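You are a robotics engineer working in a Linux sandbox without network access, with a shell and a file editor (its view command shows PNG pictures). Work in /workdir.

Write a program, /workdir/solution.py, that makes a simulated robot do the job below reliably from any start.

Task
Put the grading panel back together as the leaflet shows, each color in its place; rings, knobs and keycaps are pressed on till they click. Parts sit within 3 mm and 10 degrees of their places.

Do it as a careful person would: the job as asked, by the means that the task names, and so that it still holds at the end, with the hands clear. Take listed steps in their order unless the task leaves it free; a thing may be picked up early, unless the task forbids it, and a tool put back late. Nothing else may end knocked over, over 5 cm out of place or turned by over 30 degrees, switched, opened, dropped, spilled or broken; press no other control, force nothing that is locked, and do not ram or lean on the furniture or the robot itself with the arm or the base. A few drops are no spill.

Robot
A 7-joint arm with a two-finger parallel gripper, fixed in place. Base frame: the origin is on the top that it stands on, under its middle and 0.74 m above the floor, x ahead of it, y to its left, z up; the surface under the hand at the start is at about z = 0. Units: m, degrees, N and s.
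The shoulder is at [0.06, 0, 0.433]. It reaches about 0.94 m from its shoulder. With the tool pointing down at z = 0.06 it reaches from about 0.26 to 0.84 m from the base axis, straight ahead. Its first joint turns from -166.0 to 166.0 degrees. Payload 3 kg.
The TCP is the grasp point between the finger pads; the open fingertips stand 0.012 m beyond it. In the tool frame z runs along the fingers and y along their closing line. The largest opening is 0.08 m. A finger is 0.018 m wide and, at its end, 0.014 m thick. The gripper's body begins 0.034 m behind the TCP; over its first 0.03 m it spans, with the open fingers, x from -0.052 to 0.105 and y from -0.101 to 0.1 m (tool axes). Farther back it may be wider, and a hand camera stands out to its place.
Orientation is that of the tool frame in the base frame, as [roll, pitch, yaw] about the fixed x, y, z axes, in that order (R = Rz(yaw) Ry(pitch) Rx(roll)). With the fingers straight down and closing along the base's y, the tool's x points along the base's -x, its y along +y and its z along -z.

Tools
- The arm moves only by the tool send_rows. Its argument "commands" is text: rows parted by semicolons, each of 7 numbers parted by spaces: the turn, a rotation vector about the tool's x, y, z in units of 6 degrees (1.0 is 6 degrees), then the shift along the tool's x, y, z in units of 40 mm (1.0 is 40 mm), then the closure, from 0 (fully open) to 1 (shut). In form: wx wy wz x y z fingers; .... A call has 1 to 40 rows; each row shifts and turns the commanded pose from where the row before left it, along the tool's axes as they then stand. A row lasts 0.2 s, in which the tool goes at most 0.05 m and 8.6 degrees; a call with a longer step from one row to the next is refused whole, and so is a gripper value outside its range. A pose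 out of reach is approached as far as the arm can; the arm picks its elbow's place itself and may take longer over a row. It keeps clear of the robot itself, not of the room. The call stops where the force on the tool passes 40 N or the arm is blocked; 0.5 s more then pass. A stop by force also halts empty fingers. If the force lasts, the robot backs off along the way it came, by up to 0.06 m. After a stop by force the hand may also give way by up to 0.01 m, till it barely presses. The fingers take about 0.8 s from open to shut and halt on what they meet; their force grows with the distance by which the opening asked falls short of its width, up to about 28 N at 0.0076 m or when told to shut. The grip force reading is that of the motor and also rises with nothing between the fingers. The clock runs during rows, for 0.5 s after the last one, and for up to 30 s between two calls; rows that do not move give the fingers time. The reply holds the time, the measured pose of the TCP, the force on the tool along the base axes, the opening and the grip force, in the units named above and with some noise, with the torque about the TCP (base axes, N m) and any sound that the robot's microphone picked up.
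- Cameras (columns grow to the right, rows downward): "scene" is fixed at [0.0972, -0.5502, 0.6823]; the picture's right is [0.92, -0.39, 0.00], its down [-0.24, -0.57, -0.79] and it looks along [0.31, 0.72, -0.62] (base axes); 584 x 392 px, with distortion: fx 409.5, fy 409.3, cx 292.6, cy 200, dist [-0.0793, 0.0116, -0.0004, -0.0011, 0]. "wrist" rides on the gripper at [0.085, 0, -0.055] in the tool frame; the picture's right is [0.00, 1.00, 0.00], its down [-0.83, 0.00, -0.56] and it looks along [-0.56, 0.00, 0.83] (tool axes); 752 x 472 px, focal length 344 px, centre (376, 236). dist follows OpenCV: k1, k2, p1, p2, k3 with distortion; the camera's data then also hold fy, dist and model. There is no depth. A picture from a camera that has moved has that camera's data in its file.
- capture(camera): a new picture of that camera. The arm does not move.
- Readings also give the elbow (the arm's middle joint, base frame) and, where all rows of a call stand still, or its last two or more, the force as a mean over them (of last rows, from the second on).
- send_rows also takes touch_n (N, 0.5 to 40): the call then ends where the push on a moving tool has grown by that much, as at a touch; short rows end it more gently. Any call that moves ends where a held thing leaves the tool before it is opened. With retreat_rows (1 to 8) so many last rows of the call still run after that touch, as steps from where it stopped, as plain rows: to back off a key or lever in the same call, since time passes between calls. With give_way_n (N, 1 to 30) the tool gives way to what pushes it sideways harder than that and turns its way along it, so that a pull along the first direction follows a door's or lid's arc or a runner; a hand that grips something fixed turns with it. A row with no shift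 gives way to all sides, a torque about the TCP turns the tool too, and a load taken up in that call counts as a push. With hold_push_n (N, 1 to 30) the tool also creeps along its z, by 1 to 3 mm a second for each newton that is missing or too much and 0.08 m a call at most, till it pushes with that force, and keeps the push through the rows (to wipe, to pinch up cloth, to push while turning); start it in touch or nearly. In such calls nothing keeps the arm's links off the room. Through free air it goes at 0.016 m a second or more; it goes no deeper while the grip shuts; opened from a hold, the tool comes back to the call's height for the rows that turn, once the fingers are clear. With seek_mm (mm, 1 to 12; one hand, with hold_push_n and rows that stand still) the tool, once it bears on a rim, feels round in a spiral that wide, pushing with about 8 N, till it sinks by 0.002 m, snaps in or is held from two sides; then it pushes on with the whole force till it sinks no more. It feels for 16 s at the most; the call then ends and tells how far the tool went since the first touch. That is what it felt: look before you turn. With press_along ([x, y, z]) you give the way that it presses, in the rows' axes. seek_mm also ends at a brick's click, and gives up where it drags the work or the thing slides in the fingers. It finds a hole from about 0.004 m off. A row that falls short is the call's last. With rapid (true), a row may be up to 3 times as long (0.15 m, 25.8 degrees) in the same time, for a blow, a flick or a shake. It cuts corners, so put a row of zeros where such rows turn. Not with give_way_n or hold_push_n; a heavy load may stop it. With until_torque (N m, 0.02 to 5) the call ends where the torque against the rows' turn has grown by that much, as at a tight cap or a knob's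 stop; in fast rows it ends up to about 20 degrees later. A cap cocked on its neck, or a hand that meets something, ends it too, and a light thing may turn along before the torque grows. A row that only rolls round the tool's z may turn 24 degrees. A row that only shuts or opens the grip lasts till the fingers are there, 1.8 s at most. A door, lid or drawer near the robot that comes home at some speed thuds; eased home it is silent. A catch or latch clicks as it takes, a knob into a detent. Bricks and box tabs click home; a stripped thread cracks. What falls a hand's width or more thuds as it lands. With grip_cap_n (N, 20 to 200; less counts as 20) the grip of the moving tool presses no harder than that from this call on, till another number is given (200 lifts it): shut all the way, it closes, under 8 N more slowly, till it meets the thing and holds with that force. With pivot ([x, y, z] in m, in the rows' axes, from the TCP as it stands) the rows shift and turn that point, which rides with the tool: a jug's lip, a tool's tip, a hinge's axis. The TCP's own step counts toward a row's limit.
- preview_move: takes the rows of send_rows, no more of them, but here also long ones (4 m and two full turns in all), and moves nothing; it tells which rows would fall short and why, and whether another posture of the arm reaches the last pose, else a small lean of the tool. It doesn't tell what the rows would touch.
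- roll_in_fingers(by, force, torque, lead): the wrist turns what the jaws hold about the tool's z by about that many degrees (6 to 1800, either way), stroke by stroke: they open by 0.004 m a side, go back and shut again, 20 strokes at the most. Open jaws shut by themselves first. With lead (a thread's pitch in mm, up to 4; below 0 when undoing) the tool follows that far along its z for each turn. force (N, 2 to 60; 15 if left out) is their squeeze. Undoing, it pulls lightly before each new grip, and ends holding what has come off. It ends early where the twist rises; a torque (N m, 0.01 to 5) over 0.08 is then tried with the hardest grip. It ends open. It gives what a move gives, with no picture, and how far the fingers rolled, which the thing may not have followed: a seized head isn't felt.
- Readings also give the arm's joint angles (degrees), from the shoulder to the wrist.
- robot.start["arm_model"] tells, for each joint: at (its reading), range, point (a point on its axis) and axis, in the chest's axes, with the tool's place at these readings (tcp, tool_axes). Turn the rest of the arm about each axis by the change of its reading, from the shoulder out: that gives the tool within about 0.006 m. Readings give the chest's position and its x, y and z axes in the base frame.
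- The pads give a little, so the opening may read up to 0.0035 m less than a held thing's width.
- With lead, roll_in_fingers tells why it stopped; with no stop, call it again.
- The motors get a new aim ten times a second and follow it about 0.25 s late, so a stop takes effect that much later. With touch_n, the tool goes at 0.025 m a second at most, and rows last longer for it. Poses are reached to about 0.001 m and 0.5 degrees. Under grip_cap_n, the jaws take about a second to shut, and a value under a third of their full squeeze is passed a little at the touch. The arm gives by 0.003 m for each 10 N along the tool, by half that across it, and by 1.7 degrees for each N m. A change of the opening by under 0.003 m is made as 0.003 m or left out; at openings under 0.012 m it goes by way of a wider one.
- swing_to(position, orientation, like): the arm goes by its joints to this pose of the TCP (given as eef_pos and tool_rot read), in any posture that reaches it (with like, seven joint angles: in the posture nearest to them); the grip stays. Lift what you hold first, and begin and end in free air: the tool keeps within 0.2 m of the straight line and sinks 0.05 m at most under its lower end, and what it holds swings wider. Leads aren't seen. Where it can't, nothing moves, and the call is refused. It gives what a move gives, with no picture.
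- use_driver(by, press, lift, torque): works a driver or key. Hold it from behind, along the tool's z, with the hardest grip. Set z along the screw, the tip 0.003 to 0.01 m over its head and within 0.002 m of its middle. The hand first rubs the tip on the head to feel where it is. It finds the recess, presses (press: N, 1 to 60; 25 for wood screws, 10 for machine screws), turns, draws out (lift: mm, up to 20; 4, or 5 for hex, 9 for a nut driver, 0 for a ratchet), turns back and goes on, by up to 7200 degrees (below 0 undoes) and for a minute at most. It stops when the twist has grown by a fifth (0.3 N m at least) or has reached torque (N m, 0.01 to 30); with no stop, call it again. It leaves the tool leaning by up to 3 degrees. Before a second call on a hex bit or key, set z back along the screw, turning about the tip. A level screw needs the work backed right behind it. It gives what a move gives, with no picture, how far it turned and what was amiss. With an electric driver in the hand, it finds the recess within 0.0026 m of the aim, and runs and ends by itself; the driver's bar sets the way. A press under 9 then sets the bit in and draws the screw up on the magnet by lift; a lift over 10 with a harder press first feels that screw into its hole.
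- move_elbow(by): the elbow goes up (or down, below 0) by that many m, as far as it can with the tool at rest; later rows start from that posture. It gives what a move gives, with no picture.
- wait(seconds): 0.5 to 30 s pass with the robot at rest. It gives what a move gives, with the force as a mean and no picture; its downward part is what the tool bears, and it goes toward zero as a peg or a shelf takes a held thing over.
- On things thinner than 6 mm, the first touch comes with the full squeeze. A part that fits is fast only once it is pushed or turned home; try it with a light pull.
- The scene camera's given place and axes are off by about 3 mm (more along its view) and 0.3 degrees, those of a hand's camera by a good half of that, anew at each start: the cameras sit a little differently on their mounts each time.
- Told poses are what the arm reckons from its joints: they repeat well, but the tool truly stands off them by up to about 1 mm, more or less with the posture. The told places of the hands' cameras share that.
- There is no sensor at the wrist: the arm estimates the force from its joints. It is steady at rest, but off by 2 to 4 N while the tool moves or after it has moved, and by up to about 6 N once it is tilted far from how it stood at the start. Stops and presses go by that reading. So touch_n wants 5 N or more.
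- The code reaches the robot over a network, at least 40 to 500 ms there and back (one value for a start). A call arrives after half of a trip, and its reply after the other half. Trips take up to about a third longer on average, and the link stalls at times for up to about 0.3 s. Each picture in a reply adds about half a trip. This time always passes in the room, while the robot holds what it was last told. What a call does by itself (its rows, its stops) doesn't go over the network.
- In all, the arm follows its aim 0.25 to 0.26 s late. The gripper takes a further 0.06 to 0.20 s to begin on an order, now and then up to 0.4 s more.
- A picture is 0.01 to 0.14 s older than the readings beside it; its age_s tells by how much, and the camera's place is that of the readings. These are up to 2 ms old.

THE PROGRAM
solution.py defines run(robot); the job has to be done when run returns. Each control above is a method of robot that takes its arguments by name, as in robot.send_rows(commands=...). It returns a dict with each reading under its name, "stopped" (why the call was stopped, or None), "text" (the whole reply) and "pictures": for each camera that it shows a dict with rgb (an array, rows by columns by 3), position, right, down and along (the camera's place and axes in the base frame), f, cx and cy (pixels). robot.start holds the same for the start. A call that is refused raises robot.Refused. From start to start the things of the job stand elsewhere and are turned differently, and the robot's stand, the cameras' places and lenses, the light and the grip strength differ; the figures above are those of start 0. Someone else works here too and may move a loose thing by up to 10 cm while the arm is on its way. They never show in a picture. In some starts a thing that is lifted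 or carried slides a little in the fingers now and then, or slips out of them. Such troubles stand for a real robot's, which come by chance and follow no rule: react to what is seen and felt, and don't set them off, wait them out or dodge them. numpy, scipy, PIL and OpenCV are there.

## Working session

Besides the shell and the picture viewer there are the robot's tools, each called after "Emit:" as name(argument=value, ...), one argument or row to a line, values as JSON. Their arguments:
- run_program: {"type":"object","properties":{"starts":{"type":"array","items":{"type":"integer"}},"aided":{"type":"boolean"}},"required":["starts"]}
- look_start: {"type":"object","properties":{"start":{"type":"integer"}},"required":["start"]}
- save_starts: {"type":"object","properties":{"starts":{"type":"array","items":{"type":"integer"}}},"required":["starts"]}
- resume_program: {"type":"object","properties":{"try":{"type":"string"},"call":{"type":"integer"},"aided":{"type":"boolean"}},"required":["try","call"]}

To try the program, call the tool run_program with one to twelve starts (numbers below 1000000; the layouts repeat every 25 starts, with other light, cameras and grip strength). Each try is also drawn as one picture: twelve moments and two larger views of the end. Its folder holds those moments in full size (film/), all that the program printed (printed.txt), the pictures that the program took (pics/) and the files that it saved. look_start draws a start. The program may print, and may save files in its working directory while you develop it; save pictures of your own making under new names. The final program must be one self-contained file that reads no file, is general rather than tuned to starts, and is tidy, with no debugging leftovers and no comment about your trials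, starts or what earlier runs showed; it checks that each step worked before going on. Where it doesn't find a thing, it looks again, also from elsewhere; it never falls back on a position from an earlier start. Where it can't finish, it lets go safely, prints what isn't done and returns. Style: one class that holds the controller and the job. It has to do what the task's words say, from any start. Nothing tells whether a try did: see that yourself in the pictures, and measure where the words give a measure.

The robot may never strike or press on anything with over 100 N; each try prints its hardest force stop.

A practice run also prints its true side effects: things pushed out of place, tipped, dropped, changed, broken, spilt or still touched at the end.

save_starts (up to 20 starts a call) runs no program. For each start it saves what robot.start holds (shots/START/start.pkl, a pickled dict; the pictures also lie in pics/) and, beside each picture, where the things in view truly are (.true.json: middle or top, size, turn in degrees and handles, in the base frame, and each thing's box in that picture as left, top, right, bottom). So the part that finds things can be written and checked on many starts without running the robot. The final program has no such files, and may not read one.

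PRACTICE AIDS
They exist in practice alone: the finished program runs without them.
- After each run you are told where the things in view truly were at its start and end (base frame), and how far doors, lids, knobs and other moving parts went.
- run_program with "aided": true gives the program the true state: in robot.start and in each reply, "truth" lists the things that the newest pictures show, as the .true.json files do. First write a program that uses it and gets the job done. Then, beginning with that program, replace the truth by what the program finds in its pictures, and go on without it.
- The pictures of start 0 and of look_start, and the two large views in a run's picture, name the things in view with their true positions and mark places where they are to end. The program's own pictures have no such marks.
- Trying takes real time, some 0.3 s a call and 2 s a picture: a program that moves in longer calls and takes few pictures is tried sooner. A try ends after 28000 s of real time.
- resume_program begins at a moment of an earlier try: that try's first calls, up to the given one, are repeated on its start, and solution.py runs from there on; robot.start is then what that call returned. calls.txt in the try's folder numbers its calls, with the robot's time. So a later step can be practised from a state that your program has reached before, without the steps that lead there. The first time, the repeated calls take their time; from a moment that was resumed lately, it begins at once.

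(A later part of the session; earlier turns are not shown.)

Emit:
run_program(
  starts=[900,902,904,906,908,910,912,914,916,918,920,922],
)

```text
start 900: the program ran to its end; ended at 768 s after 433 calls; force stops 0; side effects: none; picture: runs/054_start900/film.png
truly, at the start (base frame, m): grading panel middle [0.342, 0.256, 0.019], turned 98.0 degrees; black trackball middle [0.295, 0.49, 0.022], turned 90.0 degrees; grey trackball middle [0.38, 0.49, 0.022], turned 90.0 degrees; white trackball middle [0.21, 0.49, 0.022], turned 90.0 degrees; trackball ring middle [0.295, 0.59, 0.011], turned 90.0 degrees; trackball ring middle [0.38, 0.59, 0.011], turned 90.0 degrees; red knob middle [0.284, 0.019, 0.014], turned 90.0 degrees; green knob middle [0.283, -0.121, 0.014], turned 90.0 degrees; blue knob middle [0.334, -0.051, 0.014], turned 90.0 degrees; white knob middle [0.184, -0.05, 0.014], turned 90.0 degrees; white knob middle [0.234, -0.051, 0.014], turned 90.0 degrees; white knob middle [0.384, 0.018, 0.014], turned 90.0 degrees; yellow keycap middle [0.183, -0.12, 0.012], turned -99.0 degrees; yellow keycap middle [0.334, 0.019, 0.012], turned -90.0 degrees; teal keycap middle [0.234, 0.019, 0.012], turned -81.0 degrees; teal keycap middle [0.384, -0.052, 0.012], turned -99.0 degrees
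truly, at the end (base frame, m): grading panel middle [0.342, 0.255, 0.019], turned 98.0 degrees; black trackball middle [0.4, 0.171, 0.029], turned 56.0 degrees; grey trackball middle [0.387, 0.262, 0.029], turned 87.0 degrees; white trackball middle [0.375, 0.353, 0.029], turned 59.0 degrees; trackball ring middle [0.388, 0.262, 0.033], turned -139.0 degrees; trackball ring middle [0.401, 0.171, 0.033], turned 90.0 degrees; trackball ring middle [0.374, 0.353, 0.033], turned 77.0 degrees; red knob middle [0.291, 0.132, 0.038], turned 120.0 degrees; green knob middle [0.285, 0.177, 0.038], turned 164.0 degrees; blue knob middle [0.278, 0.223, 0.038], turned 166.0 degrees; white knob middle [0.258, 0.359, 0.038], turned -149.0 degrees; white knob middle [0.265, 0.314, 0.038], turned 164.0 degrees; white knob middle [0.272, 0.268, 0.038], turned 149.0 degrees; yellow keycap middle [0.333, 0.171, 0.037], turned -172.0 degrees; yellow keycap middle [0.338, 0.138, 0.037], turned 8.0 degrees; teal keycap middle [0.324, 0.236, 0.037], turned 9.0 degrees

start 902: the program ran to its end; ended at 606 s after 407 calls; force stops 0; side effects: none; picture: runs/054_start902/film.png
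truly, at the start (base frame, m): grading panel middle [0.227, 0.36, 0.019], turned -160.0 degrees; black trackball middle [0.307, 0.576, 0.022], turned 91.0 degrees; grey trackball middle [0.392, 0.577, 0.022], turned 91.0 degrees; white trackball middle [0.222, 0.574, 0.022], turned 91.0 degrees; trackball ring middle [0.081, 0.599, 0.007], turned -3.0 degrees; trackball ring middle [0.305, 0.676, 0.011], turned 91.0 degrees; trackball ring middle [0.39, 0.677, 0.011], turned 91.0 degrees; red knob middle [0.283, 0.123, 0.014], turned 91.0 degrees; green knob middle [0.286, -0.017, 0.014], turned 91.0 degrees; blue knob middle [0.335, 0.053, 0.014], turned 91.0 degrees; white knob middle [0.185, 0.051, 0.014], turned 91.0 degrees; white knob middle [0.235, 0.052, 0.014], turned 91.0 degrees; white knob middle [0.383, 0.124, 0.014], turned 91.0 degrees; yellow keycap middle [0.186, -0.019, 0.012], turned -98.0 degrees; yellow keycap middle [0.333, 0.123, 0.012], turned -89.0 degrees; teal keycap middle [0.233, 0.122, 0.012], turned -80.0 degrees
truly, at the end (base frame, m): grading panel middle [0.228, 0.359, 0.019], turned -161.0 degrees; black trackball middle [0.299, 0.434, 0.029], turned 90.0 degrees; grey trackball middle [0.212, 0.403, 0.029], turned 105.0 degrees; white trackball middle [0.125, 0.372, 0.029], turned 93.0 degrees; trackball ring middle [0.125, 0.372, 0.033], turned -31.0 degrees; trackball ring middle [0.212, 0.402, 0.033], turned 121.0 degrees; trackball ring middle [0.299, 0.433, 0.033], turned 105.0 degrees; red knob middle [0.359, 0.333, 0.038], turned 106.0 degrees; green knob middle [0.315, 0.318, 0.038], turned 136.0 degrees; blue knob middle [0.272, 0.303, 0.038], turned 136.0 degrees; white knob middle [0.229, 0.287, 0.038], turned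 77.0 degrees; white knob middle [0.185, 0.272, 0.038], turned 136.0 degrees; white knob middle [0.142, 0.257, 0.038], turned 151.0 degrees; yellow keycap middle [0.343, 0.378, 0.037], turned -160.0 degrees; yellow keycap middle [0.312, 0.367, 0.037], turned -70.0 degrees; teal keycap middle [0.281, 0.356, 0.037], turned -71.0 degrees

start 904: the program ran to its end; ended at 702 s after 412 calls; force stops 0; side effects: none; picture: runs/054_start904/film.png
truly, at the start (base frame, m): grading panel middle [0.443, -0.303, 0.019], turned -73.0 degrees; black trackball middle [0.69, -0.295, 0.022], turned 0.0 degrees; grey trackball middle [0.69, -0.38, 0.022], turned 0.0 degrees; white trackball middle [0.69, -0.21, 0.022], turned 0.0 degrees; trackball ring middle [0.784, -0.081, 0.007], turned 107.0 degrees; trackball ring middle [0.79, -0.295, 0.011], turned 0.0 degrees; trackball ring middle [0.79, -0.38, 0.011], turned 0.0 degrees; red knob middle [0.234, -0.286, 0.014], turned 3.0 degrees; green knob middle [0.094, -0.293, 0.014], turned 3.0 degrees; blue knob middle [0.166, -0.339, 0.014], turned 3.0 degrees; white knob middle [0.159, -0.189, 0.014], turned 3.0 degrees; white knob middle [0.161, -0.239, 0.014], turned 3.0 degrees; white knob middle [0.239, -0.386, 0.014], turned 3.0 degrees; yellow keycap middle [0.089, -0.193, 0.012], turned 174.0 degrees; yellow keycap middle [0.236, -0.336, 0.012], turned -177.0 degrees; teal keycap middle [0.231, -0.236, 0.012], turned -168.0 degrees
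truly, at the end (base frame, m): grading panel middle [0.443, -0.302, 0.019], turned -73.0 degrees; black trackball middle [0.371, -0.228, 0.029], turned -2.0 degrees; grey trackball middle [0.399, -0.316, 0.029], turned -15.0 degrees; white trackball middle [0.425, -0.404, 0.029], turned -28.0 degrees; trackball ring middle [0.399, -0.316, 0.033], turned -76.0 degrees; trackball ring middle [0.372, -0.228, 0.033], turned -150.0 degrees; trackball ring middle [0.426, -0.404, 0.033], turned -164.0 degrees; red knob middle [0.474, -0.172, 0.038], turned 48.0 degrees; green knob middle [0.487, -0.216, 0.038], turned 63.0 degrees; blue knob middle [0.501, -0.26, 0.038], turned 48.0 degrees; white knob middle [0.541, -0.392, 0.038], turned -13.0 degrees; white knob middle [0.528, -0.348, 0.038], turned 18.0 degrees; white knob middle [0.514, -0.304, 0.038], turned 33.0 degrees; yellow keycap middle [0.438, -0.217, 0.037], turned 17.0 degrees; yellow keycap middle [0.429, -0.186, 0.037], turned -162.0 degrees; teal keycap middle [0.458, -0.28, 0.037], turned -163.0 degrees
silver ring: the part is not between the fingers

start 906: the program ran to its end; ended at 737 s after 404 calls; force stops 0; side effects: none; picture: runs/054_start906/film.png
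truly, at the start (base frame, m): grading panel middle [0.244, 0.371, 0.019], turned 176.0 degrees; black trackball middle [0.283, 0.608, 0.022], turned 73.0 degrees; grey trackball middle [0.364, 0.583, 0.022], turned 73.0 degrees; white trackball middle [0.202, 0.632, 0.022], turned 73.0 degrees; trackball ring middle [0.082, 0.682, 0.007], turned -24.0 degrees; trackball ring middle [0.312, 0.703, 0.011], turned 73.0 degrees; trackball ring middle [0.393, 0.679, 0.011], turned 73.0 degrees; red knob middle [0.285, 0.168, 0.014], turned 91.0 degrees; green knob middle [0.289, 0.029, 0.014], turned 91.0 degrees; blue knob middle [0.337, 0.1, 0.014], turned 91.0 degrees; white knob middle [0.187, 0.096, 0.014], turned 91.0 degrees; white knob middle [0.237, 0.097, 0.014], turned 91.0 degrees; white knob middle [0.385, 0.171, 0.014], turned 91.0 degrees; yellow keycap middle [0.189, 0.026, 0.012], turned -98.0 degrees; yellow keycap middle [0.335, 0.17, 0.012], turned -89.0 degrees; teal keycap middle [0.235, 0.167, 0.012], turned -80.0 degrees
truly, at the end (base frame, m): grading panel middle [0.244, 0.37, 0.019], turned 176.0 degrees; black trackball middle [0.339, 0.41, 0.029], turned 58.0 degrees; grey trackball middle [0.248, 0.416, 0.029], turned 68.0 degrees; white trackball middle [0.156, 0.423, 0.029], turned 73.0 degrees; trackball ring middle [0.155, 0.422, 0.033], turned -32.0 degrees; trackball ring middle [0.247, 0.416, 0.033], turned 27.0 degrees; trackball ring middle [0.339, 0.41, 0.033], turned 105.0 degrees; red knob middle [0.354, 0.294, 0.038], turned 107.0 degrees; green knob middle [0.308, 0.297, 0.038], turned 137.0 degrees; blue knob middle [0.262, 0.301, 0.038], turned 137.0 degrees; white knob middle [0.217, 0.304, 0.038], turned 121.0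 degrees; white knob middle [0.171, 0.307, 0.038], turned 107.0 degrees; white knob middle [0.125, 0.31, 0.038], turned 107.0 degrees; yellow keycap middle [0.358, 0.341, 0.037], turned 176.0 degrees; yellow keycap middle [0.325, 0.343, 0.037], turned -93.0 degrees; teal keycap middle [0.292, 0.346, 0.037], turned 87.0 degrees

start 908: the program ran to its end; ended at 667 s after 414 calls; force stops 0; side effects: none; picture: runs/054_start908/film.png
truly, at the start (base frame, m): grading panel middle [0.227, 0.386, 0.019], turned 171.0 degrees; black trackball middle [0.293, 0.597, 0.022], turned 92.0 degrees; grey trackball middle [0.378, 0.6, 0.022], turned 92.0 degrees; white trackball middle [0.208, 0.595, 0.022], turned 92.0 degrees; trackball ring middle [0.187, 0.703, 0.011], turned 92.0 degrees; trackball ring middle [0.29, 0.697, 0.011], turned 92.0 degrees; trackball ring middle [0.375, 0.7, 0.011], turned 92.0 degrees; red knob middle [0.284, 0.135, 0.014], turned 93.0 degrees; green knob middle [0.291, -0.005, 0.014], turned 93.0 degrees; blue knob middle [0.337, 0.067, 0.014], turned 93.0 degrees; white knob middle [0.188, 0.06, 0.014], turned 93.0 degrees; white knob middle [0.238, 0.062, 0.014], turned 93.0 degrees; white knob middle [0.384, 0.14, 0.014], turned 93.0 degrees; yellow keycap middle [0.334, 0.137, 0.012], turned -87.0 degrees; teal keycap middle [0.234, 0.132, 0.012], turned -78.0 degrees; teal keycap middle [0.387, 0.07, 0.012], turned -96.0 degrees
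truly, at the end (base frame, m): grading panel middle [0.226, 0.385, 0.019], turned 171.0 degrees; black trackball middle [0.324, 0.416, 0.029], turned 75.0 degrees; grey trackball middle [0.233, 0.43, 0.029], turned 103.0 degrees; white trackball middle [0.143, 0.445, 0.029], turned 88.0 degrees; trackball ring middle [0.143, 0.445, 0.033], turned 151.0 degrees; trackball ring middle [0.233, 0.431, 0.033], turned 106.0 degrees; trackball ring middle [0.324, 0.416, 0.033], turned -14.0 degrees; red knob middle [0.329, 0.3, 0.038], turned 93.0 degrees; green knob middle [0.284, 0.307, 0.038], turned 138.0 degrees; blue knob middle [0.238, 0.315, 0.038], turned 138.0 degrees; white knob middle [0.193, 0.322, 0.038], turned 61.0 degrees; white knob middle [0.147, 0.329, 0.038], turned 122.0 degrees; white knob middle [0.102, 0.336, 0.038], turned 153.0 degrees; yellow keycap middle [0.337, 0.346, 0.037], turned -10.0 degrees; yellow keycap middle [0.304, 0.352, 0.037], turned -99.0 degrees; teal keycap middle [0.272, 0.357, 0.037], turned 81.0 degrees

start 910: the program ran to its end; ended at 599 s after 387 calls; force stops 0; side effects: none; picture: runs/054_start910/film.png
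truly, at the start (base frame, m): grading panel middle [0.401, -0.276, 0.019], turned 179.0 degrees; black trackball middle [0.639, -0.294, 0.022], turned -2.0 degrees; grey trackball middle [0.636, -0.378, 0.022], turned -2.0 degrees; white trackball middle [0.642, -0.209, 0.022], turned -2.0 degrees; trackball ring middle [0.665, -0.048, 0.007], turned -6.0 degrees; trackball ring middle [0.739, -0.297, 0.011], turned -2.0 degrees; trackball ring middle [0.736, -0.382, 0.011], turned -2.0 degrees; red knob middle [0.175, -0.295, 0.014], turned 0.0 degrees; green knob middle [0.035, -0.295, 0.014], turned 0.0 degrees; blue knob middle [0.105, -0.345, 0.014], turned 0.0 degrees; white knob middle [0.105, -0.195, 0.014], turned 0.0 degrees; white knob middle [0.105, -0.245, 0.014], turned 0.0 degrees; white knob middle [0.175, -0.395, 0.014], turned 0.0 degrees; yellow keycap middle [0.035, -0.195, 0.012], turned 171.0 degrees; yellow keycap middle [0.175, -0.345, 0.012], turned 180.0 degrees; teal keycap middle [0.175, -0.245, 0.012], turned -171.0 degrees
truly, at the end (base frame, m): grading panel middle [0.4, -0.276, 0.019], turned 179.0 degrees; black trackball middle [0.493, -0.231, 0.029], turned -1.0 degrees; grey trackball middle [0.401, -0.23, 0.029], turned -3.0 degrees; white trackball middle [0.309, -0.229, 0.029], turned -30.0 degrees; trackball ring middle [0.309, -0.229, 0.033], turned -54.0 degrees; trackball ring middle [0.401, -0.23, 0.033], turned 14.0 degrees; trackball ring middle [0.493, -0.232, 0.033], turned -122.0 degrees; red knob middle [0.514, -0.346, 0.038], turned 45.0 degrees; green knob middle [0.468, -0.345, 0.038], turned 45.0 degrees; blue knob middle [0.422, -0.345, 0.038], turned 45.0 degrees; white knob middle [0.376, -0.344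, 0.038], turned 0.0 degrees; white knob middle [0.33, -0.344, 0.038], turned 30.0 degrees; white knob middle [0.284, -0.343, 0.038], turned 15.0 degrees; yellow keycap middle [0.515, -0.299, 0.037], turned -91.0 degrees; yellow keycap middle [0.482, -0.299, 0.037], turned 180.0 degrees; teal keycap middle [0.449, -0.298, 0.037], turned -92.0 degrees
purple keycap: the part is not between the fingers

start 912: the program ran to its end; ended at 610 s after 400 calls; force stops 0; side effects: none; picture: runs/054_start912/film.png
truly, at the start (base frame, m): grading panel middle [0.356, -0.011, 0.019], turned 149.0 degrees; black trackball middle [0.551, 0.121, 0.022], turned 45.0 degrees; grey trackball middle [0.611, 0.062, 0.022], turned 45.0 degrees; white trackball middle [0.49, 0.181, 0.022], turned 45.0 degrees; trackball ring middle [0.469, 0.325, 0.007], turned 48.0 degrees; trackball ring middle [0.621, 0.193, 0.011], turned 45.0 degrees; trackball ring middle [0.682, 0.133, 0.011], turned 45.0 degrees; red knob middle [0.242, -0.183, 0.014], turned 41.0 degrees; green knob middle [0.137, -0.275, 0.014], turned 41.0 degrees; blue knob middle [0.222, -0.267, 0.014], turned 41.0 degrees; white knob middle [0.123, -0.154, 0.014], turned 41.0 degrees; white knob middle [0.156, -0.192, 0.014], turned 41.0 degrees; white knob middle [0.308, -0.258, 0.014], turned 41.0 degrees; yellow keycap middle [0.071, -0.2, 0.012], turned -148.0 degrees; yellow keycap middle [0.275, -0.221, 0.012], turned -139.0 degrees; teal keycap middle [0.209, -0.145, 0.012], turned -130.0 degrees
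truly, at the end (base frame, m): grading panel middle [0.355, -0.012, 0.019], turned 148.0 degrees; black trackball middle [0.458, -0.021, 0.029], turned 33.0 degrees; grey trackball middle [0.379, 0.027, 0.029], turned 41.0 degrees; white trackball middle [0.301, 0.076, 0.029], turned 31.0 degrees; trackball ring middle [0.301, 0.075, 0.033], turned 18.0 degrees; trackball ring middle [0.379, 0.027, 0.033], turned 45.0 degrees; trackball ring middle [0.458, -0.021, 0.033], turned 30.0 degrees; red knob middle [0.417, -0.13, 0.038], turned 86.0 degrees; green knob middle [0.378, -0.106, 0.038], turned 101.0 degrees; blue knob middle [0.339, -0.082, 0.038], turned 86.0 degrees; white knob middle [0.3, -0.058, 0.038], turned 101.0 degrees; white knob middle [0.261, -0.034, 0.038], turned 55.0 degrees; white knob middle [0.221, -0.01, 0.038], turned 82.0 degrees; yellow keycap middle [0.442, -0.091, 0.037], turned -122.0 degrees; yellow keycap middle [0.414, -0.073, 0.037], turned -121.0 degrees; teal keycap middle [0.386, -0.056, 0.037], turned -122.0 degrees

start 914: the program ran to its end; ended at 629 s after 409 calls; force stops 0; side effects: none; picture: runs/054_start914/film.png
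truly, at the start (base frame, m): grading panel middle [0.294, 0.406, 0.019], turned 159.0 degrees; black trackball middle [0.295, 0.64, 0.022], turned 90.0 degrees; grey trackball middle [0.38, 0.64, 0.022], turned 90.0 degrees; white trackball middle [0.21, 0.64, 0.022], turned 90.0 degrees; trackball ring middle [0.097, 0.694, 0.007], turned -20.0 degrees; trackball ring middle [0.295, 0.74, 0.011], turned 90.0 degrees; trackball ring middle [0.38, 0.74, 0.011], turned 90.0 degrees; red knob middle [0.292, 0.194, 0.014], turned 88.0 degrees; green knob middle [0.286, 0.054, 0.014], turned 88.0 degrees; blue knob middle [0.339, 0.122, 0.014], turned 88.0 degrees; white knob middle [0.189, 0.128, 0.014], turned 88.0 degrees; white knob middle [0.239, 0.126, 0.014], turned 88.0 degrees; white knob middle [0.392, 0.19, 0.014], turned 88.0 degrees; yellow keycap middle [0.187, 0.058, 0.012], turned -101.0 degrees; yellow keycap middle [0.342, 0.192, 0.012], turned -92.0 degrees; teal keycap middle [0.242, 0.196, 0.012], turned -83.0 degrees
truly, at the end (base frame, m): grading panel middle [0.293, 0.404, 0.019], turned 159.0 degrees; black trackball middle [0.396, 0.414, 0.029], turned 62.0 degrees; grey trackball middle [0.31, 0.447, 0.029], turned 92.0 degrees; white trackball middle [0.224, 0.48, 0.029], turned 90.0 degrees; trackball ring middle [0.224, 0.48, 0.033], turned -32.0 degrees; trackball ring middle [0.31, 0.447, 0.033], turned -45.0 degrees; trackball ring middle [0.395, 0.414, 0.033], turned -75.0 degrees; red knob middle [0.376, 0.299, 0.038], turned 73.0 degrees; green knob middle [0.333, 0.316, 0.038], turned 45.0 degrees; blue knob middle [0.29, 0.332, 0.038], turned 118.0 degrees; white knob middle [0.247, 0.349, 0.038], turned -153.0 degrees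; white knob middle [0.161, 0.382, 0.038], turned 148.0 degrees; white knob middle [0.204, 0.365, 0.038], turned 134.0 degrees; yellow keycap middle [0.393, 0.343, 0.037], turned 159.0 degrees; yellow keycap middle [0.363, 0.355, 0.037], turned -112.0 degrees; teal keycap middle [0.332, 0.367, 0.037], turned 69.0 degrees
green knob: the hand met something on its way to the part

start 916: the program ran to its end; ended at 617 s after 381 calls; force stops 0; side effects: none; picture: runs/054_start916/film.png
truly, at the start (base frame, m): grading panel middle [0.468, 0.16, 0.019], turned -35.0 degrees; black trackball middle [0.681, 0.283, 0.022], turned 42.0 degrees; grey trackball middle [0.738, 0.22, 0.022], turned 42.0 degrees; white trackball middle [0.624, 0.346, 0.022], turned 42.0 degrees; trackball ring middle [0.698, 0.413, 0.011], turned 42.0 degrees; trackball ring middle [0.755, 0.35, 0.011], turned 42.0 degrees; trackball ring middle [0.812, 0.287, 0.011], turned 42.0 degrees; red knob middle [0.395, -0.034, 0.014], turned 43.0 degrees; green knob middle [0.292, -0.129, 0.014], turned 43.0 degrees; blue knob middle [0.377, -0.118, 0.014], turned 43.0 degrees; white knob middle [0.275, -0.008, 0.014], turned 43.0 degrees; white knob middle [0.309, -0.045, 0.014], turned 43.0 degrees; white knob middle [0.463, -0.107, 0.014], turned 43.0 degrees; yellow keycap middle [0.224, -0.055, 0.012], turned -146.0 degrees; yellow keycap middle [0.429, -0.071, 0.012], turned -137.0 degrees; teal keycap middle [0.361, 0.003, 0.012], turned -128.0 degrees
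truly, at the end (base frame, m): grading panel middle [0.466, 0.16, 0.019], turned -35.0 degrees; black trackball middle [0.365, 0.175, 0.029], turned 42.0 degrees; grey trackball middle [0.44, 0.122, 0.029], turned 42.0 degrees; white trackball middle [0.516, 0.07, 0.029], turned 25.0 degrees; trackball ring middle [0.365, 0.175, 0.033], turned 73.0 degrees; trackball ring middle [0.44, 0.122, 0.033], turned -92.0 degrees; trackball ring middle [0.515, 0.07, 0.033], turned -108.0 degrees; red knob middle [0.411, 0.281, 0.038], turned 103.0 degrees; green knob middle [0.449, 0.255, 0.038], turned 88.0 degrees; blue knob middle [0.486, 0.229, 0.038], turned 73.0 degrees; white knob middle [0.6, 0.15, 0.038], turned 74.0 degrees; white knob middle [0.562, 0.176, 0.038], turned 74.0 degrees; white knob middle [0.524, 0.203, 0.038], turned 73.0 degrees; yellow keycap middle [0.411, 0.224, 0.037], turned -35.0 degrees; yellow keycap middle [0.384, 0.243, 0.037], turned -125.0 degrees; teal keycap middle [0.465, 0.187, 0.037], turned -125.0 degrees
yellow keycap: the part is no longer where it was seen

start 918: the program ran to its end; ended at 2190 s after 1324 calls; force stops 2, the hardest at 40 N; side effects: none; picture: runs/054_start918/film.png
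truly, at the start (base frame, m): grading panel middle [0.363, -0.003, 0.019], turned -128.0 degrees; black trackball middle [0.555, 0.138, 0.022], turned 45.0 degrees; grey trackball middle [0.615, 0.078, 0.022], turned 45.0 degrees; white trackball middle [0.495, 0.198, 0.022], turned 45.0 degrees; trackball ring middle [0.626, 0.208, 0.011], turned 45.0 degrees; trackball ring middle [0.686, 0.148, 0.011], turned 45.0 degrees; red knob middle [0.227, -0.185, 0.014], turned 44.0 degrees; green knob middle [0.126, -0.282, 0.014], turned 44.0 degrees; blue knob middle [0.211, -0.27, 0.014], turned 44.0 degrees; white knob middle [0.107, -0.161, 0.014], turned 44.0 degrees; white knob middle [0.142, -0.197, 0.014], turned 44.0 degrees; white knob middle [0.296, -0.258, 0.014], turned 44.0 degrees; yellow keycap middle [0.057, -0.21, 0.012], turned -145.0 degrees; yellow keycap middle [0.261, -0.221, 0.012], turned -136.0 degrees; teal keycap middle [0.192, -0.149, 0.012], turned -127.0 degrees; teal keycap middle [0.245, -0.306, 0.012], turned -145.0 degrees
truly, at the end (base frame, m): grading panel middle [0.362, -0.003, 0.019], turned -128.0 degrees; black trackball middle [0.383, 0.098, 0.029], turned 50.0 degrees; grey trackball middle [0.326, 0.025, 0.029], turned 28.0 degrees; white trackball middle [0.269, -0.048, 0.029], turned 5.0 degrees; trackball ring middle [0.269, -0.048, 0.033], turned 62.0 degrees; trackball ring middle [0.326, 0.025, 0.033], turned 45.0 degrees; trackball ring middle [0.383, 0.097, 0.033], turned 45.0 degrees; red knob middle [0.487, 0.045, 0.038], turned 103.0 degrees; green knob middle [0.458, 0.009, 0.038], turned 131.0 degrees; blue knob middle [0.43, -0.027, 0.038], turned 103.0 degrees; white knob middle [0.402, -0.063, 0.038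], turned 133.0 degrees; white knob middle [0.373, -0.1, 0.038], turned 89.0 degrees; white knob middle [0.345, -0.136, 0.038], turned 59.0 degrees; yellow keycap middle [0.43, 0.049, 0.037], turned -38.0 degrees; yellow keycap middle [0.45, 0.075, 0.037], turned -38.0 degrees; teal keycap middle [0.389, -0.003, 0.037], turned -38.0 degrees
teal keycap: the part slipped out of the fingers
teal keycap: the part was not found
teal keycap: the part was not found
teal keycap: the part was not found
teal keycap: the part was not found
teal keycap: the part was not found
teal keycap: the part was not found
yellow keycap: the part is not between the fingers
teal keycap: the part was not found
teal keycap: the part was not found
teal keycap: the part was not found
teal keycap: the part was not found
teal keycap: the part was not found
teal keycap: the part was not found
orange keycap: the part did not click
orange keycap: the part did not click
teal keycap: the part was not found
teal keycap: the part was not found
teal keycap: the part was not found
teal keycap: the part was not found
teal keycap: the part was not found
teal keycap: the part was not found
Not done: one teal keycap is not on its seat.

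start 920: the program ran to its end; ended at 655 s after 441 calls; force stops 0; side effects: none; picture: runs/054_start920/film.png
truly, at the start (base frame, m): grading panel middle [0.218, 0.321, 0.019], turned -165.0 degrees; black trackball middle [0.308, 0.536, 0.022], turned 90.0 degrees; grey trackball middle [0.393, 0.535, 0.022], turned 90.0 degrees; white trackball middle [0.223, 0.536, 0.022], turned 90.0 degrees; trackball ring middle [0.019, 0.614, 0.007], turned -51.0 degrees; trackball ring middle [0.309, 0.636, 0.011], turned 90.0 degrees; trackball ring middle [0.394, 0.635, 0.011], turned 90.0 degrees; red knob middle [0.288, 0.123, 0.014], turned 90.0 degrees; green knob middle [0.289, -0.017, 0.014], turned 90.0 degrees; blue knob middle [0.338, 0.054, 0.014], turned 90.0 degrees; white knob middle [0.188, 0.053, 0.014], turned 90.0 degrees; white knob middle [0.238, 0.053, 0.014], turned 90.0 degrees; white knob middle [0.388, 0.124, 0.014], turned 90.0 degrees; yellow keycap middle [0.189, -0.017, 0.012], turned -99.0 degrees; yellow keycap middle [0.338, 0.124, 0.012], turned -90.0 degrees; teal keycap middle [0.238, 0.123, 0.012], turned -81.0 degrees
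truly, at the end (base frame, m): grading panel middle [0.213, 0.335, 0.019], turned -164.0 degrees; black trackball middle [0.289, 0.404, 0.029], turned 87.0 degrees; grey trackball middle [0.2, 0.379, 0.029], turned 105.0 degrees; white trackball middle [0.112, 0.355, 0.029], turned 86.0 degrees; trackball ring middle [0.112, 0.354, 0.033], turned -62.0 degrees; trackball ring middle [0.2, 0.379, 0.033], turned 122.0 degrees; trackball ring middle [0.289, 0.404, 0.033], turned 105.0 degrees; red knob middle [0.342, 0.3, 0.038], turned 106.0 degrees; green knob middle [0.297, 0.288, 0.038], turned 135.0 degrees; blue knob middle [0.253, 0.275, 0.038], turned 135.0 degrees; white knob middle [0.209, 0.263, 0.038], turned 16.0 degrees; white knob middle [0.165, 0.251, 0.038], turned 105.0 degrees; white knob middle [0.12, 0.238, 0.038], turned 164.0 degrees; yellow keycap middle [0.33, 0.345, 0.037], turned 16.0 degrees; yellow keycap middle [0.298, 0.336, 0.037], turned -74.0 degrees; teal keycap middle [0.266, 0.328, 0.037], turned -74.0 degrees
silver ring: the part slipped out of the fingers

start 922: the program ran to its end; ended at 1896 s after 1296 calls; force stops 0; side effects: none; picture: runs/054_start922/film.png
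truly, at the start (base frame, m): grading panel middle [0.279, 0.401, 0.019], turned -88.0 degrees; black trackball middle [0.295, 0.64, 0.022], turned 90.0 degrees; grey trackball middle [0.38, 0.64, 0.022], turned 90.0 degrees; white trackball middle [0.21, 0.64, 0.022], turned 90.0 degrees; trackball ring middle [0.09, 0.678, 0.007], turned 24.0 degrees; trackball ring middle [0.295, 0.74, 0.011], turned 90.0 degrees; trackball ring middle [0.38, 0.74, 0.011], turned 90.0 degrees; red knob middle [0.29, 0.179, 0.014], turned 86.0 degrees; green knob middle [0.282, 0.039, 0.014], turned 86.0 degrees; blue knob middle [0.336, 0.106, 0.014], turned 86.0 degrees; white knob middle [0.186, 0.115, 0.014], turned 86.0 degrees; white knob middle [0.236, 0.112, 0.014], turned 86.0 degrees; white knob middle [0.39, 0.172, 0.014], turned 86.0 degrees; yellow keycap middle [0.182, 0.045, 0.012], turned -103.0 degrees; yellow keycap middle [0.34, 0.176, 0.012], turned -94.0 degrees; teal keycap middle [0.24, 0.182, 0.012], turned -85.0 degrees
truly, at the end (base frame, m): grading panel middle [0.279, 0.401, 0.019], turned -88.0 degrees; black trackball middle [0.23, 0.491, 0.029], turned 90.0 degrees; grey trackball middle [0.233, 0.399, 0.029], turned 87.0 degrees; white trackball middle [0.237, 0.307, 0.029], turned 77.0 degrees; trackball ring middle [0.236, 0.308, 0.033], turned -14.0 degrees; trackball ring middle [0.233, 0.399, 0.033], turned -45.0 degrees; trackball ring middle [0.23, 0.491, 0.033], turned -45.0 degrees; red knob middle [0.343, 0.518, 0.038], turned 101.0 degrees; green knob middle [0.344, 0.472, 0.038], turned 131.0 degrees; blue knob middle [0.346, 0.426, 0.038], turned 125.0 degrees; white knob middle [0.348, 0.38, 0.038], turned 131.0 degrees;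 white knob middle [0.349, 0.335, 0.038], turned 102.0 degrees; white knob middle [0.351, 0.289, 0.038], turned 102.0 degrees; yellow keycap middle [0.296, 0.517, 0.037], turned -88.0 degrees; yellow keycap middle [0.297, 0.484, 0.037], turned 1.0 degrees; teal keycap middle [0.298, 0.451, 0.037], turned 2.0 degrees
teal keycap: the part is no longer where it was seen
purple keycap: the part slipped out of the fingers
purple keycap: the part was not found
purple keycap: the part was not found
purple keycap: the part was not found
purple keycap: the part was not found
purple keycap: the part was not found
purple keycap: the part was not found
purple keycap: the part was not found
purple keycap: the part was not found
purple keycap: the part was not found
purple keycap: the part was not found
purple keycap: the part was not found
purple keycap: the part was not found
purple keycap: the part was not found
purple keycap: the part was not found
purple keycap: the part was not found
purple keycap: the part was not found
purple keycap: the part was not found
purple keycap: the part was not found
Not done: one purple keycap is not on its seat.
```

```bash
cd /workdir; ls; ls runs | tail -20; wc -l src/*.py; cat runs/054_start918/printed.txt | head -60; cat runs/054_start922/printed.txt | head -40
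```

```text
dev
pics
runs
shots
solution.py
src
src_v1
src_v2
src_v3
src_v4
src_v5
src_v6
src_v7
src_v8
src_v9
start0
050_start807
051_start595
052_start569
052_start577
052_start595
053_start552
053_start562
053_start577
054_start900
054_start902
054_start904
054_start906
054_start908
054_start910
054_start912
054_start914
054_start916
054_start918
054_start920
054_start922
  261 src/a_head.py
  126 src/b_init.py
  486 src/c_see.py
  134 src/d_search.py
  144 src/e_plan.py
  293 src/f_job.py
 1444 total
teal keycap: the part slipped out of the fingers
teal keycap: the part was not found
teal keycap: the part was not found
teal keycap: the part was not found
teal keycap: the part was not found
teal keycap: the part was not found
teal keycap: the part was not found
yellow keycap: the part is not between the fingers
teal keycap: the part was not found
teal keycap: the part was not found
teal keycap: the part was not found
teal keycap: the part was not found
teal keycap: the part was not found
teal keycap: the part was not found
orange keycap: the part did not click
orange keycap: the part did not click
teal keycap: the part was not found
teal keycap: the part was not found
teal keycap: the part was not found
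teal keycap: the part was not found
teal keycap: the part was not found
teal keycap: the part was not found
Not done: one teal keycap is not on its seat.
teal keycap: the part is no longer where it was seen
purple keycap: the part slipped out of the fingers
purple keycap: the part was not found
purple keycap: the part was not found
purple keycap: the part was not found
purple keycap: the part was not found
purple keycap: the part was not found
purple keycap: the part was not found
purple keycap: the part was not found
purple keycap: the part was not found
purple keycap: the part was not found
purple keycap: the part was not found
purple keycap: the part was not found
purple keycap: the part was not found
purple keycap: the part was not found
purple keycap: the part was not found
purple keycap: the part was not found
purple keycap: the part was not found
purple keycap: the part was not found
purple keycap: the part was not found
Not done: one purple keycap is not on its seat.
```

```bash
cd /workdir; cat src/a_head.py src/b_init.py
```

```text
"""Reassembles the grading panel in the order of its leaflet.

The hand camera finds the panel by its print and calibrates itself on it; a panel that
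reaches under the robot's stand is slid out a little. Each part is then found by its
outline and colour, gripped (with a leaning hand where the stand or the arm's reach
demand that), set on its seat and pressed till it clicks. A part that has moved or
slipped is looked for again.
Lengths are in m, angles in degrees, forces in N.
"""
from contextlib import suppress
from itertools import islice
from types import SimpleNamespace as Record

import cv2
import numpy as np
from scipy.optimize import least_squares, linear_sum_assignment
from scipy.spatial.transform import Rotation

UP = np.array([0.0, 0.0, 1.0])
NONE = np.zeros(3)

# The parts. profile: (half width, height over the foot) from the foot up; faces: the same
# for the edges of a pale top; tips: how far over the foot the fingertips grip; seated:
# height of the foot on the panel; entry: how far over that the part meets its post;
# presses: the pushes to try in turn, as (force, mm to feel round for the post).
KINDS = {
    "ball": Record(width=0.034, height=0.034, tips=0.0125, seated=0.012, entry=0.018, profile=None),
    "ring": Record(width=0.058, height=0.014, tips=0.005, seated=0.0265, entry=0.005,
                   profile=[(0.029, 0.0), (0.029, 0.0125), (0.0275, 0.014)],
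                   faces=[(0.0292, 0.0124), (0.0159, 0.011)], presses=[(22, 0), (28, 4), (28, 0)]),
    "knob": Record(width=0.018, height=0.019, tips=0.005, seated=0.029, entry=0.009,
                   profile=[(0.009, 0.0), (0.009, 0.0182), (0.0082, 0.019)],
                   faces=[(0.0089, 0.0187)], presses=[(20, 4), (27, 0)]),
    "keycap": Record(width=0.019, height=0.015, tips=0.003, seated=0.0295, entry=0.005,
                     profile=[(0.0094, 0.0), (0.0094, 0.010), (0.0079, 0.015)], presses=[(20, 4), (27, 0)]),
}
HUES = {"knob": {"red": 0, "green": 112, "blue": 226},
        "keycap": {"orange": 23, "yellow": 50, "teal": 172, "purple": 278}}
# How light the balls look against the tray, and the rough colours for drawing the panel.
LIGHTNESS = {"black": 0.35, "grey": 0.85, "white": 1.3}
PAINT = {"black": (45, 45, 48), "grey": (115, 115, 120), "white": (205, 200, 195),
         "silver": (170, 170, 170), "red": (165, 45, 40), "green": (60, 125, 50),
         "blue": (45, 65, 150), "yellow": (185, 155, 45), "teal": (45, 135, 125),
         "orange": (185, 90, 40), "purple": (105, 55, 135), "panel": (65, 65, 68)}

# The panel in its own frame: u along the rows, v from the trackballs toward the knobs.
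PANEL_HALF = np.array([0.145, 0.090])
PANEL_TOP = 0.026
TRAY_FLOOR = 0.004
TRAY_RIM = 0.010
KNOBS = ["red", "green", "blue", "white", "white", "white"]
KEYS = ["yellow", "yellow", "teal", "teal", "orange", "orange", "purple", "purple"]
WELL_UV = [(0.092 * (i - 1), -0.047) for i in range(3)]
KNOB_UV = [(0.0459 * (i - 2.5), 0.06705) for i in range(6)]
KEY_UV = [(0.03296 * (i - 3.5), 0.0201) for i in range(8)]
# The leaflet's steps, each a list of (kind, colour, place).
LEAFLET = [
    [("ball", colour, uv) for colour, uv in zip(["black", "grey", "white"], WELL_UV)],
    [("ring", "silver", uv) for uv in WELL_UV],
    [("knob", KNOBS[i], KNOB_UV[i]) for i in range(0, 3)],
    [("knob", KNOBS[i], KNOB_UV[i]) for i in range(3, 6)],
    [("keycap", KEYS[i], KEY_UV[i]) for i in range(0, 4)],
    [("keycap", KEYS[i], KEY_UV[i]) for i in range(4, 8)],
]
# The marks printed on the panel, as (form, colour, place).
MARKS = ([("circle", colour, uv) for colour, uv in zip(KNOBS, KNOB_UV)]
         + [("bar", colour, (u, 0.00715)) for colour, (u, _) in zip(KEYS, KEY_UV)]
         + [(form, "white", (0.0919 * i - 0.1101, -0.0822))
            for i, form in enumerate(["loop", "loop", "dot"])])
# What stands on a bare seat, as (half width, top).
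POSTS = {"ball": (0.021, 0.030), "knob": (0.0035, 0.038), "keycap": (0.0045, 0.034)}

# The robot: its shoulder, the radius of its trunk, the plate that it stands on, and boxes
# round the hand in the tool frame, each as its lowest and highest corner.
SHOULDER = np.array([0.06, 0.0, 0.433])
TRUNK = 0.10
PLATE = ((-0.2, -0.132, 0.07), (0.149, 0.218, 0.10))
HAND = [((-0.019, -0.094, -0.050), (0.019, 0.094, -0.034)),
        ((-0.020, -0.101, -0.100), (0.020, 0.101, -0.050)),
        ((-0.052, -0.022, -0.100), (-0.020, 0.022, -0.047)),
        ((0.077, -0.012, -0.096), (0.093, 0.012, -0.054)),
        ((0.068, -0.018, -0.089), (0.102, 0.018, -0.061))]
WRIST = ((-0.05, -0.05, -0.27), (0.05, 0.05, -0.10))
# One finger, with y counted outward from its pad.
FINGER = [((-0.009, 0.0, -0.006), (0.009, 0.014, 0.012)),
          ((-0.010, 0.006, -0.020), (0.010, 0.021, -0.006)),
          ((-0.0105, 0.010, -0.036), (0.0105, 0.027, -0.020))]
FULL_OPENING = 0.08
CAMERA_PITCH = 34.3
SWELL = 0.3
CARRY_HEIGHT = 0.09
SURVEY_HEIGHT = 0.33
LEANS = (0, 12, -12, 20, -20, 28, 36, 44, 48, 52, 56)
# The room between a pad and a part: before taking it, after letting it go, and between close neighbours.
PICK_GAP = 0.007
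RELEASE_GAP = 0.003
TIGHT_GAP = 0.0016
# The room between the fingers and the panel's edge before a push, and how far the arm gives in it.
PUSH_GAP = 0.009
ARM_GIVE = 0.006
# How much higher than planned a grip may be and still bear the pressing.
GRIP_SLACK = 0.0025
# How far the hand backs off a part to look at it.
HOVER = 0.06
# Beyond this distance from the robot, tall things like the leaflet may stand behind the parts.
OPEN_GROUND = 0.40
# The time on the robot's clock after which nothing more is tried.
PATIENCE = 3000


def turn(axis, degrees):
    return Rotation.from_rotvec(np.radians(degrees) * np.asarray(axis, float)).as_matrix()


def unit(vectors):
    return vectors / (np.linalg.norm(vectors, axis=-1, keepdims=True) + 1e-12)


def wrap(angle, period=360.0):
    return (angle + period / 2) % period - period / 2


def heading(degrees):
    return np.array([np.cos(np.radians(degrees)), np.sin(np.radians(degrees)), 0.0])


def polar(point):
    """Distance and bearing of a point from the shoulder axis."""
    x, y = np.asarray(point)[:2] - SHOULDER[:2]
    return np.hypot(x, y), np.degrees(np.arctan2(y, x))


def tool_pose(position, yaw, lean=0.0):
    """A pose with the camera's side facing yaw and the fingers leaning toward that side.

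    twist is the yaw against the arm's bearing. Both are counted as the last joint winds,
    so that no turn from one yaw to another leads through that joint's stop.
    """
    axes = turn(UP, yaw) @ np.diag([1.0, -1.0, -1.0]) @ turn((0, 1, 0), lean)
    bearing = polar(position - 0.2 * axes[:, 2])[1]
    twist = (yaw - bearing - 45) % 360 + 45
    return Record(position=np.array(position, float), yaw=bearing + twist, lean=lean, axes=axes, twist=twist)


def shifted(pose, by):
    return tool_pose(pose.position + by, pose.yaw, pose.lean)


def backed(pose, distance):
    return shifted(pose, -distance * pose.axes[:, 2])


def between(start, goal, share):
    return tool_pose(*(getattr(start, key) * (1 - share) + getattr(goal, key) * share
                       for key in ("position", "yaw", "lean")))


def in_open(pose, height=None):
    """The pose moved to a distance from the robot at which the hand can turn freely."""
    distance, bearing = polar(pose.position)
    height = pose.position[2] if height is None else height
    wanted = np.clip(distance, 0.30 if height < 0.13 else 0.34, 0.70)
    return shifted(pose, (wanted - distance) * heading(bearing) + (height - pose.position[2]) * UP)


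def high_pose(distance, bearing, twist=180, lean=0.0):
    return tool_pose(np.r_[SHOULDER[:2], SURVEY_HEIGHT] + distance * heading(bearing), bearing + twist, lean)


def lookout(target):
    """A high pose from which the camera sees a point on the table."""
    distance, bearing = polar(target)
    stand = np.clip(distance - 0.12, 0.35, 0.52)
    lean = CAMERA_PITCH - np.degrees(np.arctan2(distance - stand + 0.10, SURVEY_HEIGHT + 0.08))
    return high_pose(stand, bearing, lean=np.clip(lean, 0, 40))


def wrist_line(pose):
    """The line from the shoulder to the wrist: its least length, and its angle to the fingers."""
    x, y, z = pose.axes.T @ (backed(pose, 0.21).position - SHOULDER)
    across = np.hypot(x, y) - 0.088
    return np.hypot(across, z), np.degrees(np.arctan2(across, z))


def cramp(pose):
    """How near a grip is to folding the elbow or bending the wrist to its stop; 4 is too near."""
    return max(0.0, (0.235 - wrist_line(backed(pose, HOVER))[0]) / 0.008, (43 - wrist_line(pose)[1]) / 1.5)


def as_text(rows):
    return "; ".join(" ".join(f"{value:.5f}" for value in row) for row in rows)


def camera_axes(picture):
    return Rotation.from_matrix(np.stack([picture[key] for key in ("right", "down", "along")], 1)).as_matrix()


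def box_points(box, spacing=1.0):
    """Points on the surface of a box."""
    ticks = [np.linspace(a, b, 2 + int((b - a) / spacing)) for a, b in zip(*box)]
    points = np.stack(np.meshgrid(*ticks), -1).reshape(-1, 3)
    return points[(np.isclose(points, box[0]) | np.isclose(points, box[1])).any(1)]


def off_plate(points):
    """How near the nearest of the points comes to the robot's plate."""
    return np.maximum(PLATE[0] - points, points - PLATE[1]).max(1).min()


def overhang(pose):
    """How far the hovering hand and wrist reach out over the ground behind a grip, the low parts counting most."""
    points = np.vstack([box_points(box) for box in (*HAND, WRIST)]) @ pose.axes.T + backed(pose, HOVER).position
    outmost = np.max(np.hypot(*(points - SHOULDER).T[:2]) - 0.5 * points[:, 2])
    return max(0.0, outmost - max(polar(pose.position)[0] + 0.05, OPEN_GROUND))


def finger_points(opening, side, spacing=1.0):
    points = np.vstack([box_points(box, spacing) for box in FINGER])
    return (points + (0, opening / 2, 0)) * (1, side, 1)


def rim(half, z, square=False, count=32):
    """A level circle or square round the z axis."""
    angles = np.arange(count) * 2 * np.pi / count
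    xy = np.stack([np.cos(angles), np.sin(angles)], 1)
    if square:
        xy /= np.abs(xy).max(1, keepdims=True)
    return np.c_[half * xy, np.full(count, z)]


def project(view, points):
    """Pixel indices of points in the base frame."""
    local = (points - view.origin) @ view.axes
    return view.centre + view.focal * local[..., :2] / np.maximum(local[..., 2:], 1e-3)


def on_level(view, pixels, z):
    """Where the rays through these pixels meet the height z."""
    flat = (np.asarray(pixels, float) - view.centre) / view.focal
    rays = np.concatenate([flat, np.ones_like(flat[..., :1])], -1) @ view.axes.T
    return view.origin + rays * (z - view.origin[2]) / np.minimum(rays[..., 2:], -1e-3)


def sample(image, pixels):
    """Values of an image at a 2-D array of pixels; zero outside of it."""
    return cv2.remap(image, np.clip(pixels, -1e4, 1e4).astype(np.float32), None, cv2.INTER_LINEAR)


def vertex(before, middle, after):
    """Offset of the peak of a parabola through three samples."""
    return np.clip(0.5 * (before - after) / np.minimum(before - 2 * middle + after, -1e-9), -1, 1)


def opponents(rgb):
    """Brightness and two colour axes."""
    return np.float32(rgb) @ np.float32([[1 / 3, 1 / 3, 1 / 3], [0.9, -0.9, 0], [0.45, 0.45, -0.9]]).T


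def tones(rgb):
    return opponents(np.log(np.float32(rgb) + 25))


class PanelJob:
    """The controller, what it knows of the table, and the steps of the job."""

    def __init__(self, robot):
        self.robot = robot
        self.state = robot.start
        self.aim = self.measured()
        self.closure = 0.0
        self.clicked = False
        camera = robot.start["pictures"]["wrist"]
        self.mount_axes = self.aim.axes.T @ camera_axes(camera)
        self.mount_place = self.aim.axes.T @ (camera["position"] - self.aim.position)
        self.mount_error = np.zeros(6)
        self.panel = None
        self.steps = [[Record(kind=kind, colour=colour, uv=uv, done=False) for kind, colour, uv in step]
                      for step in LEAFLET]
        self.seats = [seat for step in self.steps for seat in step]
        self.parts = []
        self.free_spots = []
        self.stray_grips = []
        self.held = None
        self.last_place = self.aim.position
        self.scans = 0

    # ---------------------------------------------------------------- the arm

    def measured(self):
        """The pose of the tool as the arm reads it."""
        axes = Rotation.from_euler("xyz", self.state["tool_rot"], degrees=True).as_matrix()
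        pose = tool_pose(self.state["eef_pos"], np.degrees(np.arctan2(axes[0, 1], -axes[1, 1])),
                         np.degrees(np.arcsin(axes[2, 0])))
        pose.axes = axes
        return pose

    def rows(self, poses, stride, swing):
        """Rows from the commanded pose through these poses, in steps of at most stride and swing."""
        rows, last = [], self.aim
        for start, goal in zip([self.aim] + poses, poses):
            count = int(np.ceil(max(np.linalg.norm(goal.position - start.position) / stride,
                                    np.hypot(goal.yaw - start.yaw, goal.lean - start.lean) / swing) - 1e-6))
            for index in range(count):
                pose = between(start, goal, (index + 1) / count)
                spin = Rotation.from_matrix(last.axes.T @ pose.axes).as_rotvec(degrees=True)
                shift = last.axes.T @ (pose.position - last.position)
                rows.append([*spin / 6, *shift / 0.04, self.closure])
                last = pose
        return rows

    def still(self, count=1):
        return [[0, 0, 0, 0, 0, 0, self.closure]] * count

    def send(self, rows, **options):
        """Sends rows, listens for a click and checks that a held part is still there."""
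        for first in range(0, len(rows), 40):
            self.state = self.robot.send_rows(commands=as_text(rows[first:first + 40]), **options)
            self.clicked |= any(sound in str(self.state.get("heard")) for sound in ("snap", "click"))
            if self.held and self.state["opening"] < 0.6 * KINDS[self.held.kind].width:
                self.aim = self.measured()
                self.held, self.last_place = None, self.aim.position
                raise RuntimeError("the part slipped out of the fingers")
            if self.state["stopped"]:
                break

    def move(self, *poses, stride=0.045, **options):
        """Moves through the poses; true if the last one was reached without a stop."""
        self.send(self.rows(list(poses), stride, 7.5) + self.still(), **options)
        now, goal = self.measured(), poses[-1]
        miss = np.linalg.norm(now.position - goal.position)
        askew = np.degrees(Rotation.from_matrix(now.axes.T @ goal.axes).magnitude())
        self.aim = now if self.state["stopped"] or miss > 0.0015 or askew > 0.7 else goal
        return not self.state["stopped"] and miss < 0.01 and askew < 4

    def go(self, *poses, **options):
        """Moves through free air."""
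        if not self.move(*poses, **options):
            raise RuntimeError(self.state["stopped"] or "a pose was out of reach")

    def settle(self, pose):
        """Takes out what the tool stands off a pose that it has gone to."""
        now = self.measured()
        if np.linalg.norm((now.position - pose.position)[:2]) > 0.0005:
            self.aim = now
            self.go(pose)

    def set_opening(self, opening):
        self.closure = float(np.clip(1 - opening / FULL_OPENING, 0, 1))
        self.send(self.still())

    def in_reach(self, poses):
        """Whether the arm can go through these poses from where it is."""
        try:
            reply = self.robot.preview_move(commands=as_text(self.rows(poses, 0.3, 45) + self.still()))
        except self.robot.Refused:
            return False
        return "fall short" not in reply["text"]

    def route(self, goal):
        """A way to a pose that keeps above the parts and off the robot's stand."""
        height = max(self.aim.position[2], goal.position[2], CARRY_HEIGHT)
        start, end = (in_open(pose, height) for pose in (self.aim, goal))
        across = [in_open(between(start, end, share), height) for share in (0.25, 0.5, 0.75)]
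        return [in_open(self.aim), start, *across, end, in_open(goal), goal]

    def travel(self, goal):
        self.go(*self.route(goal))

    def swing(self, goal):
        """Rises and goes to a high pose by the joints, which brings the elbow back to the top.

        It goes in short arcs, as the arm would find its own way for a long one, blind to the room.
        """
        distance, here = polar(self.aim.position)
        if self.aim.position[2] < SURVEY_HEIGHT - 0.03:
            self.move(in_open(self.aim), high_pose(np.clip(distance, 0.42, 0.52), here, self.aim.twist))
        there = polar(goal.position)[1]
        bearings = np.linspace(here, there, 2 + int(abs(there - here) / 55))[1:-1]
        for pose in [high_pose(0.42, bearing) for bearing in bearings] + [goal]:
            try:
                self.state = self.robot.swing_to(
                    position=pose.position.tolist(),
                    orientation=Rotation.from_matrix(pose.axes).as_euler("xyz", degrees=True).tolist(),
                    like=[float(pose.yaw - pose.twist), 0.0, 0.0, 140.0, 0.0, 60.0, float(180 - pose.twist)])
                self.aim = self.measured()
            except self.robot.Refused:
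                self.move(*self.route(pose))
```

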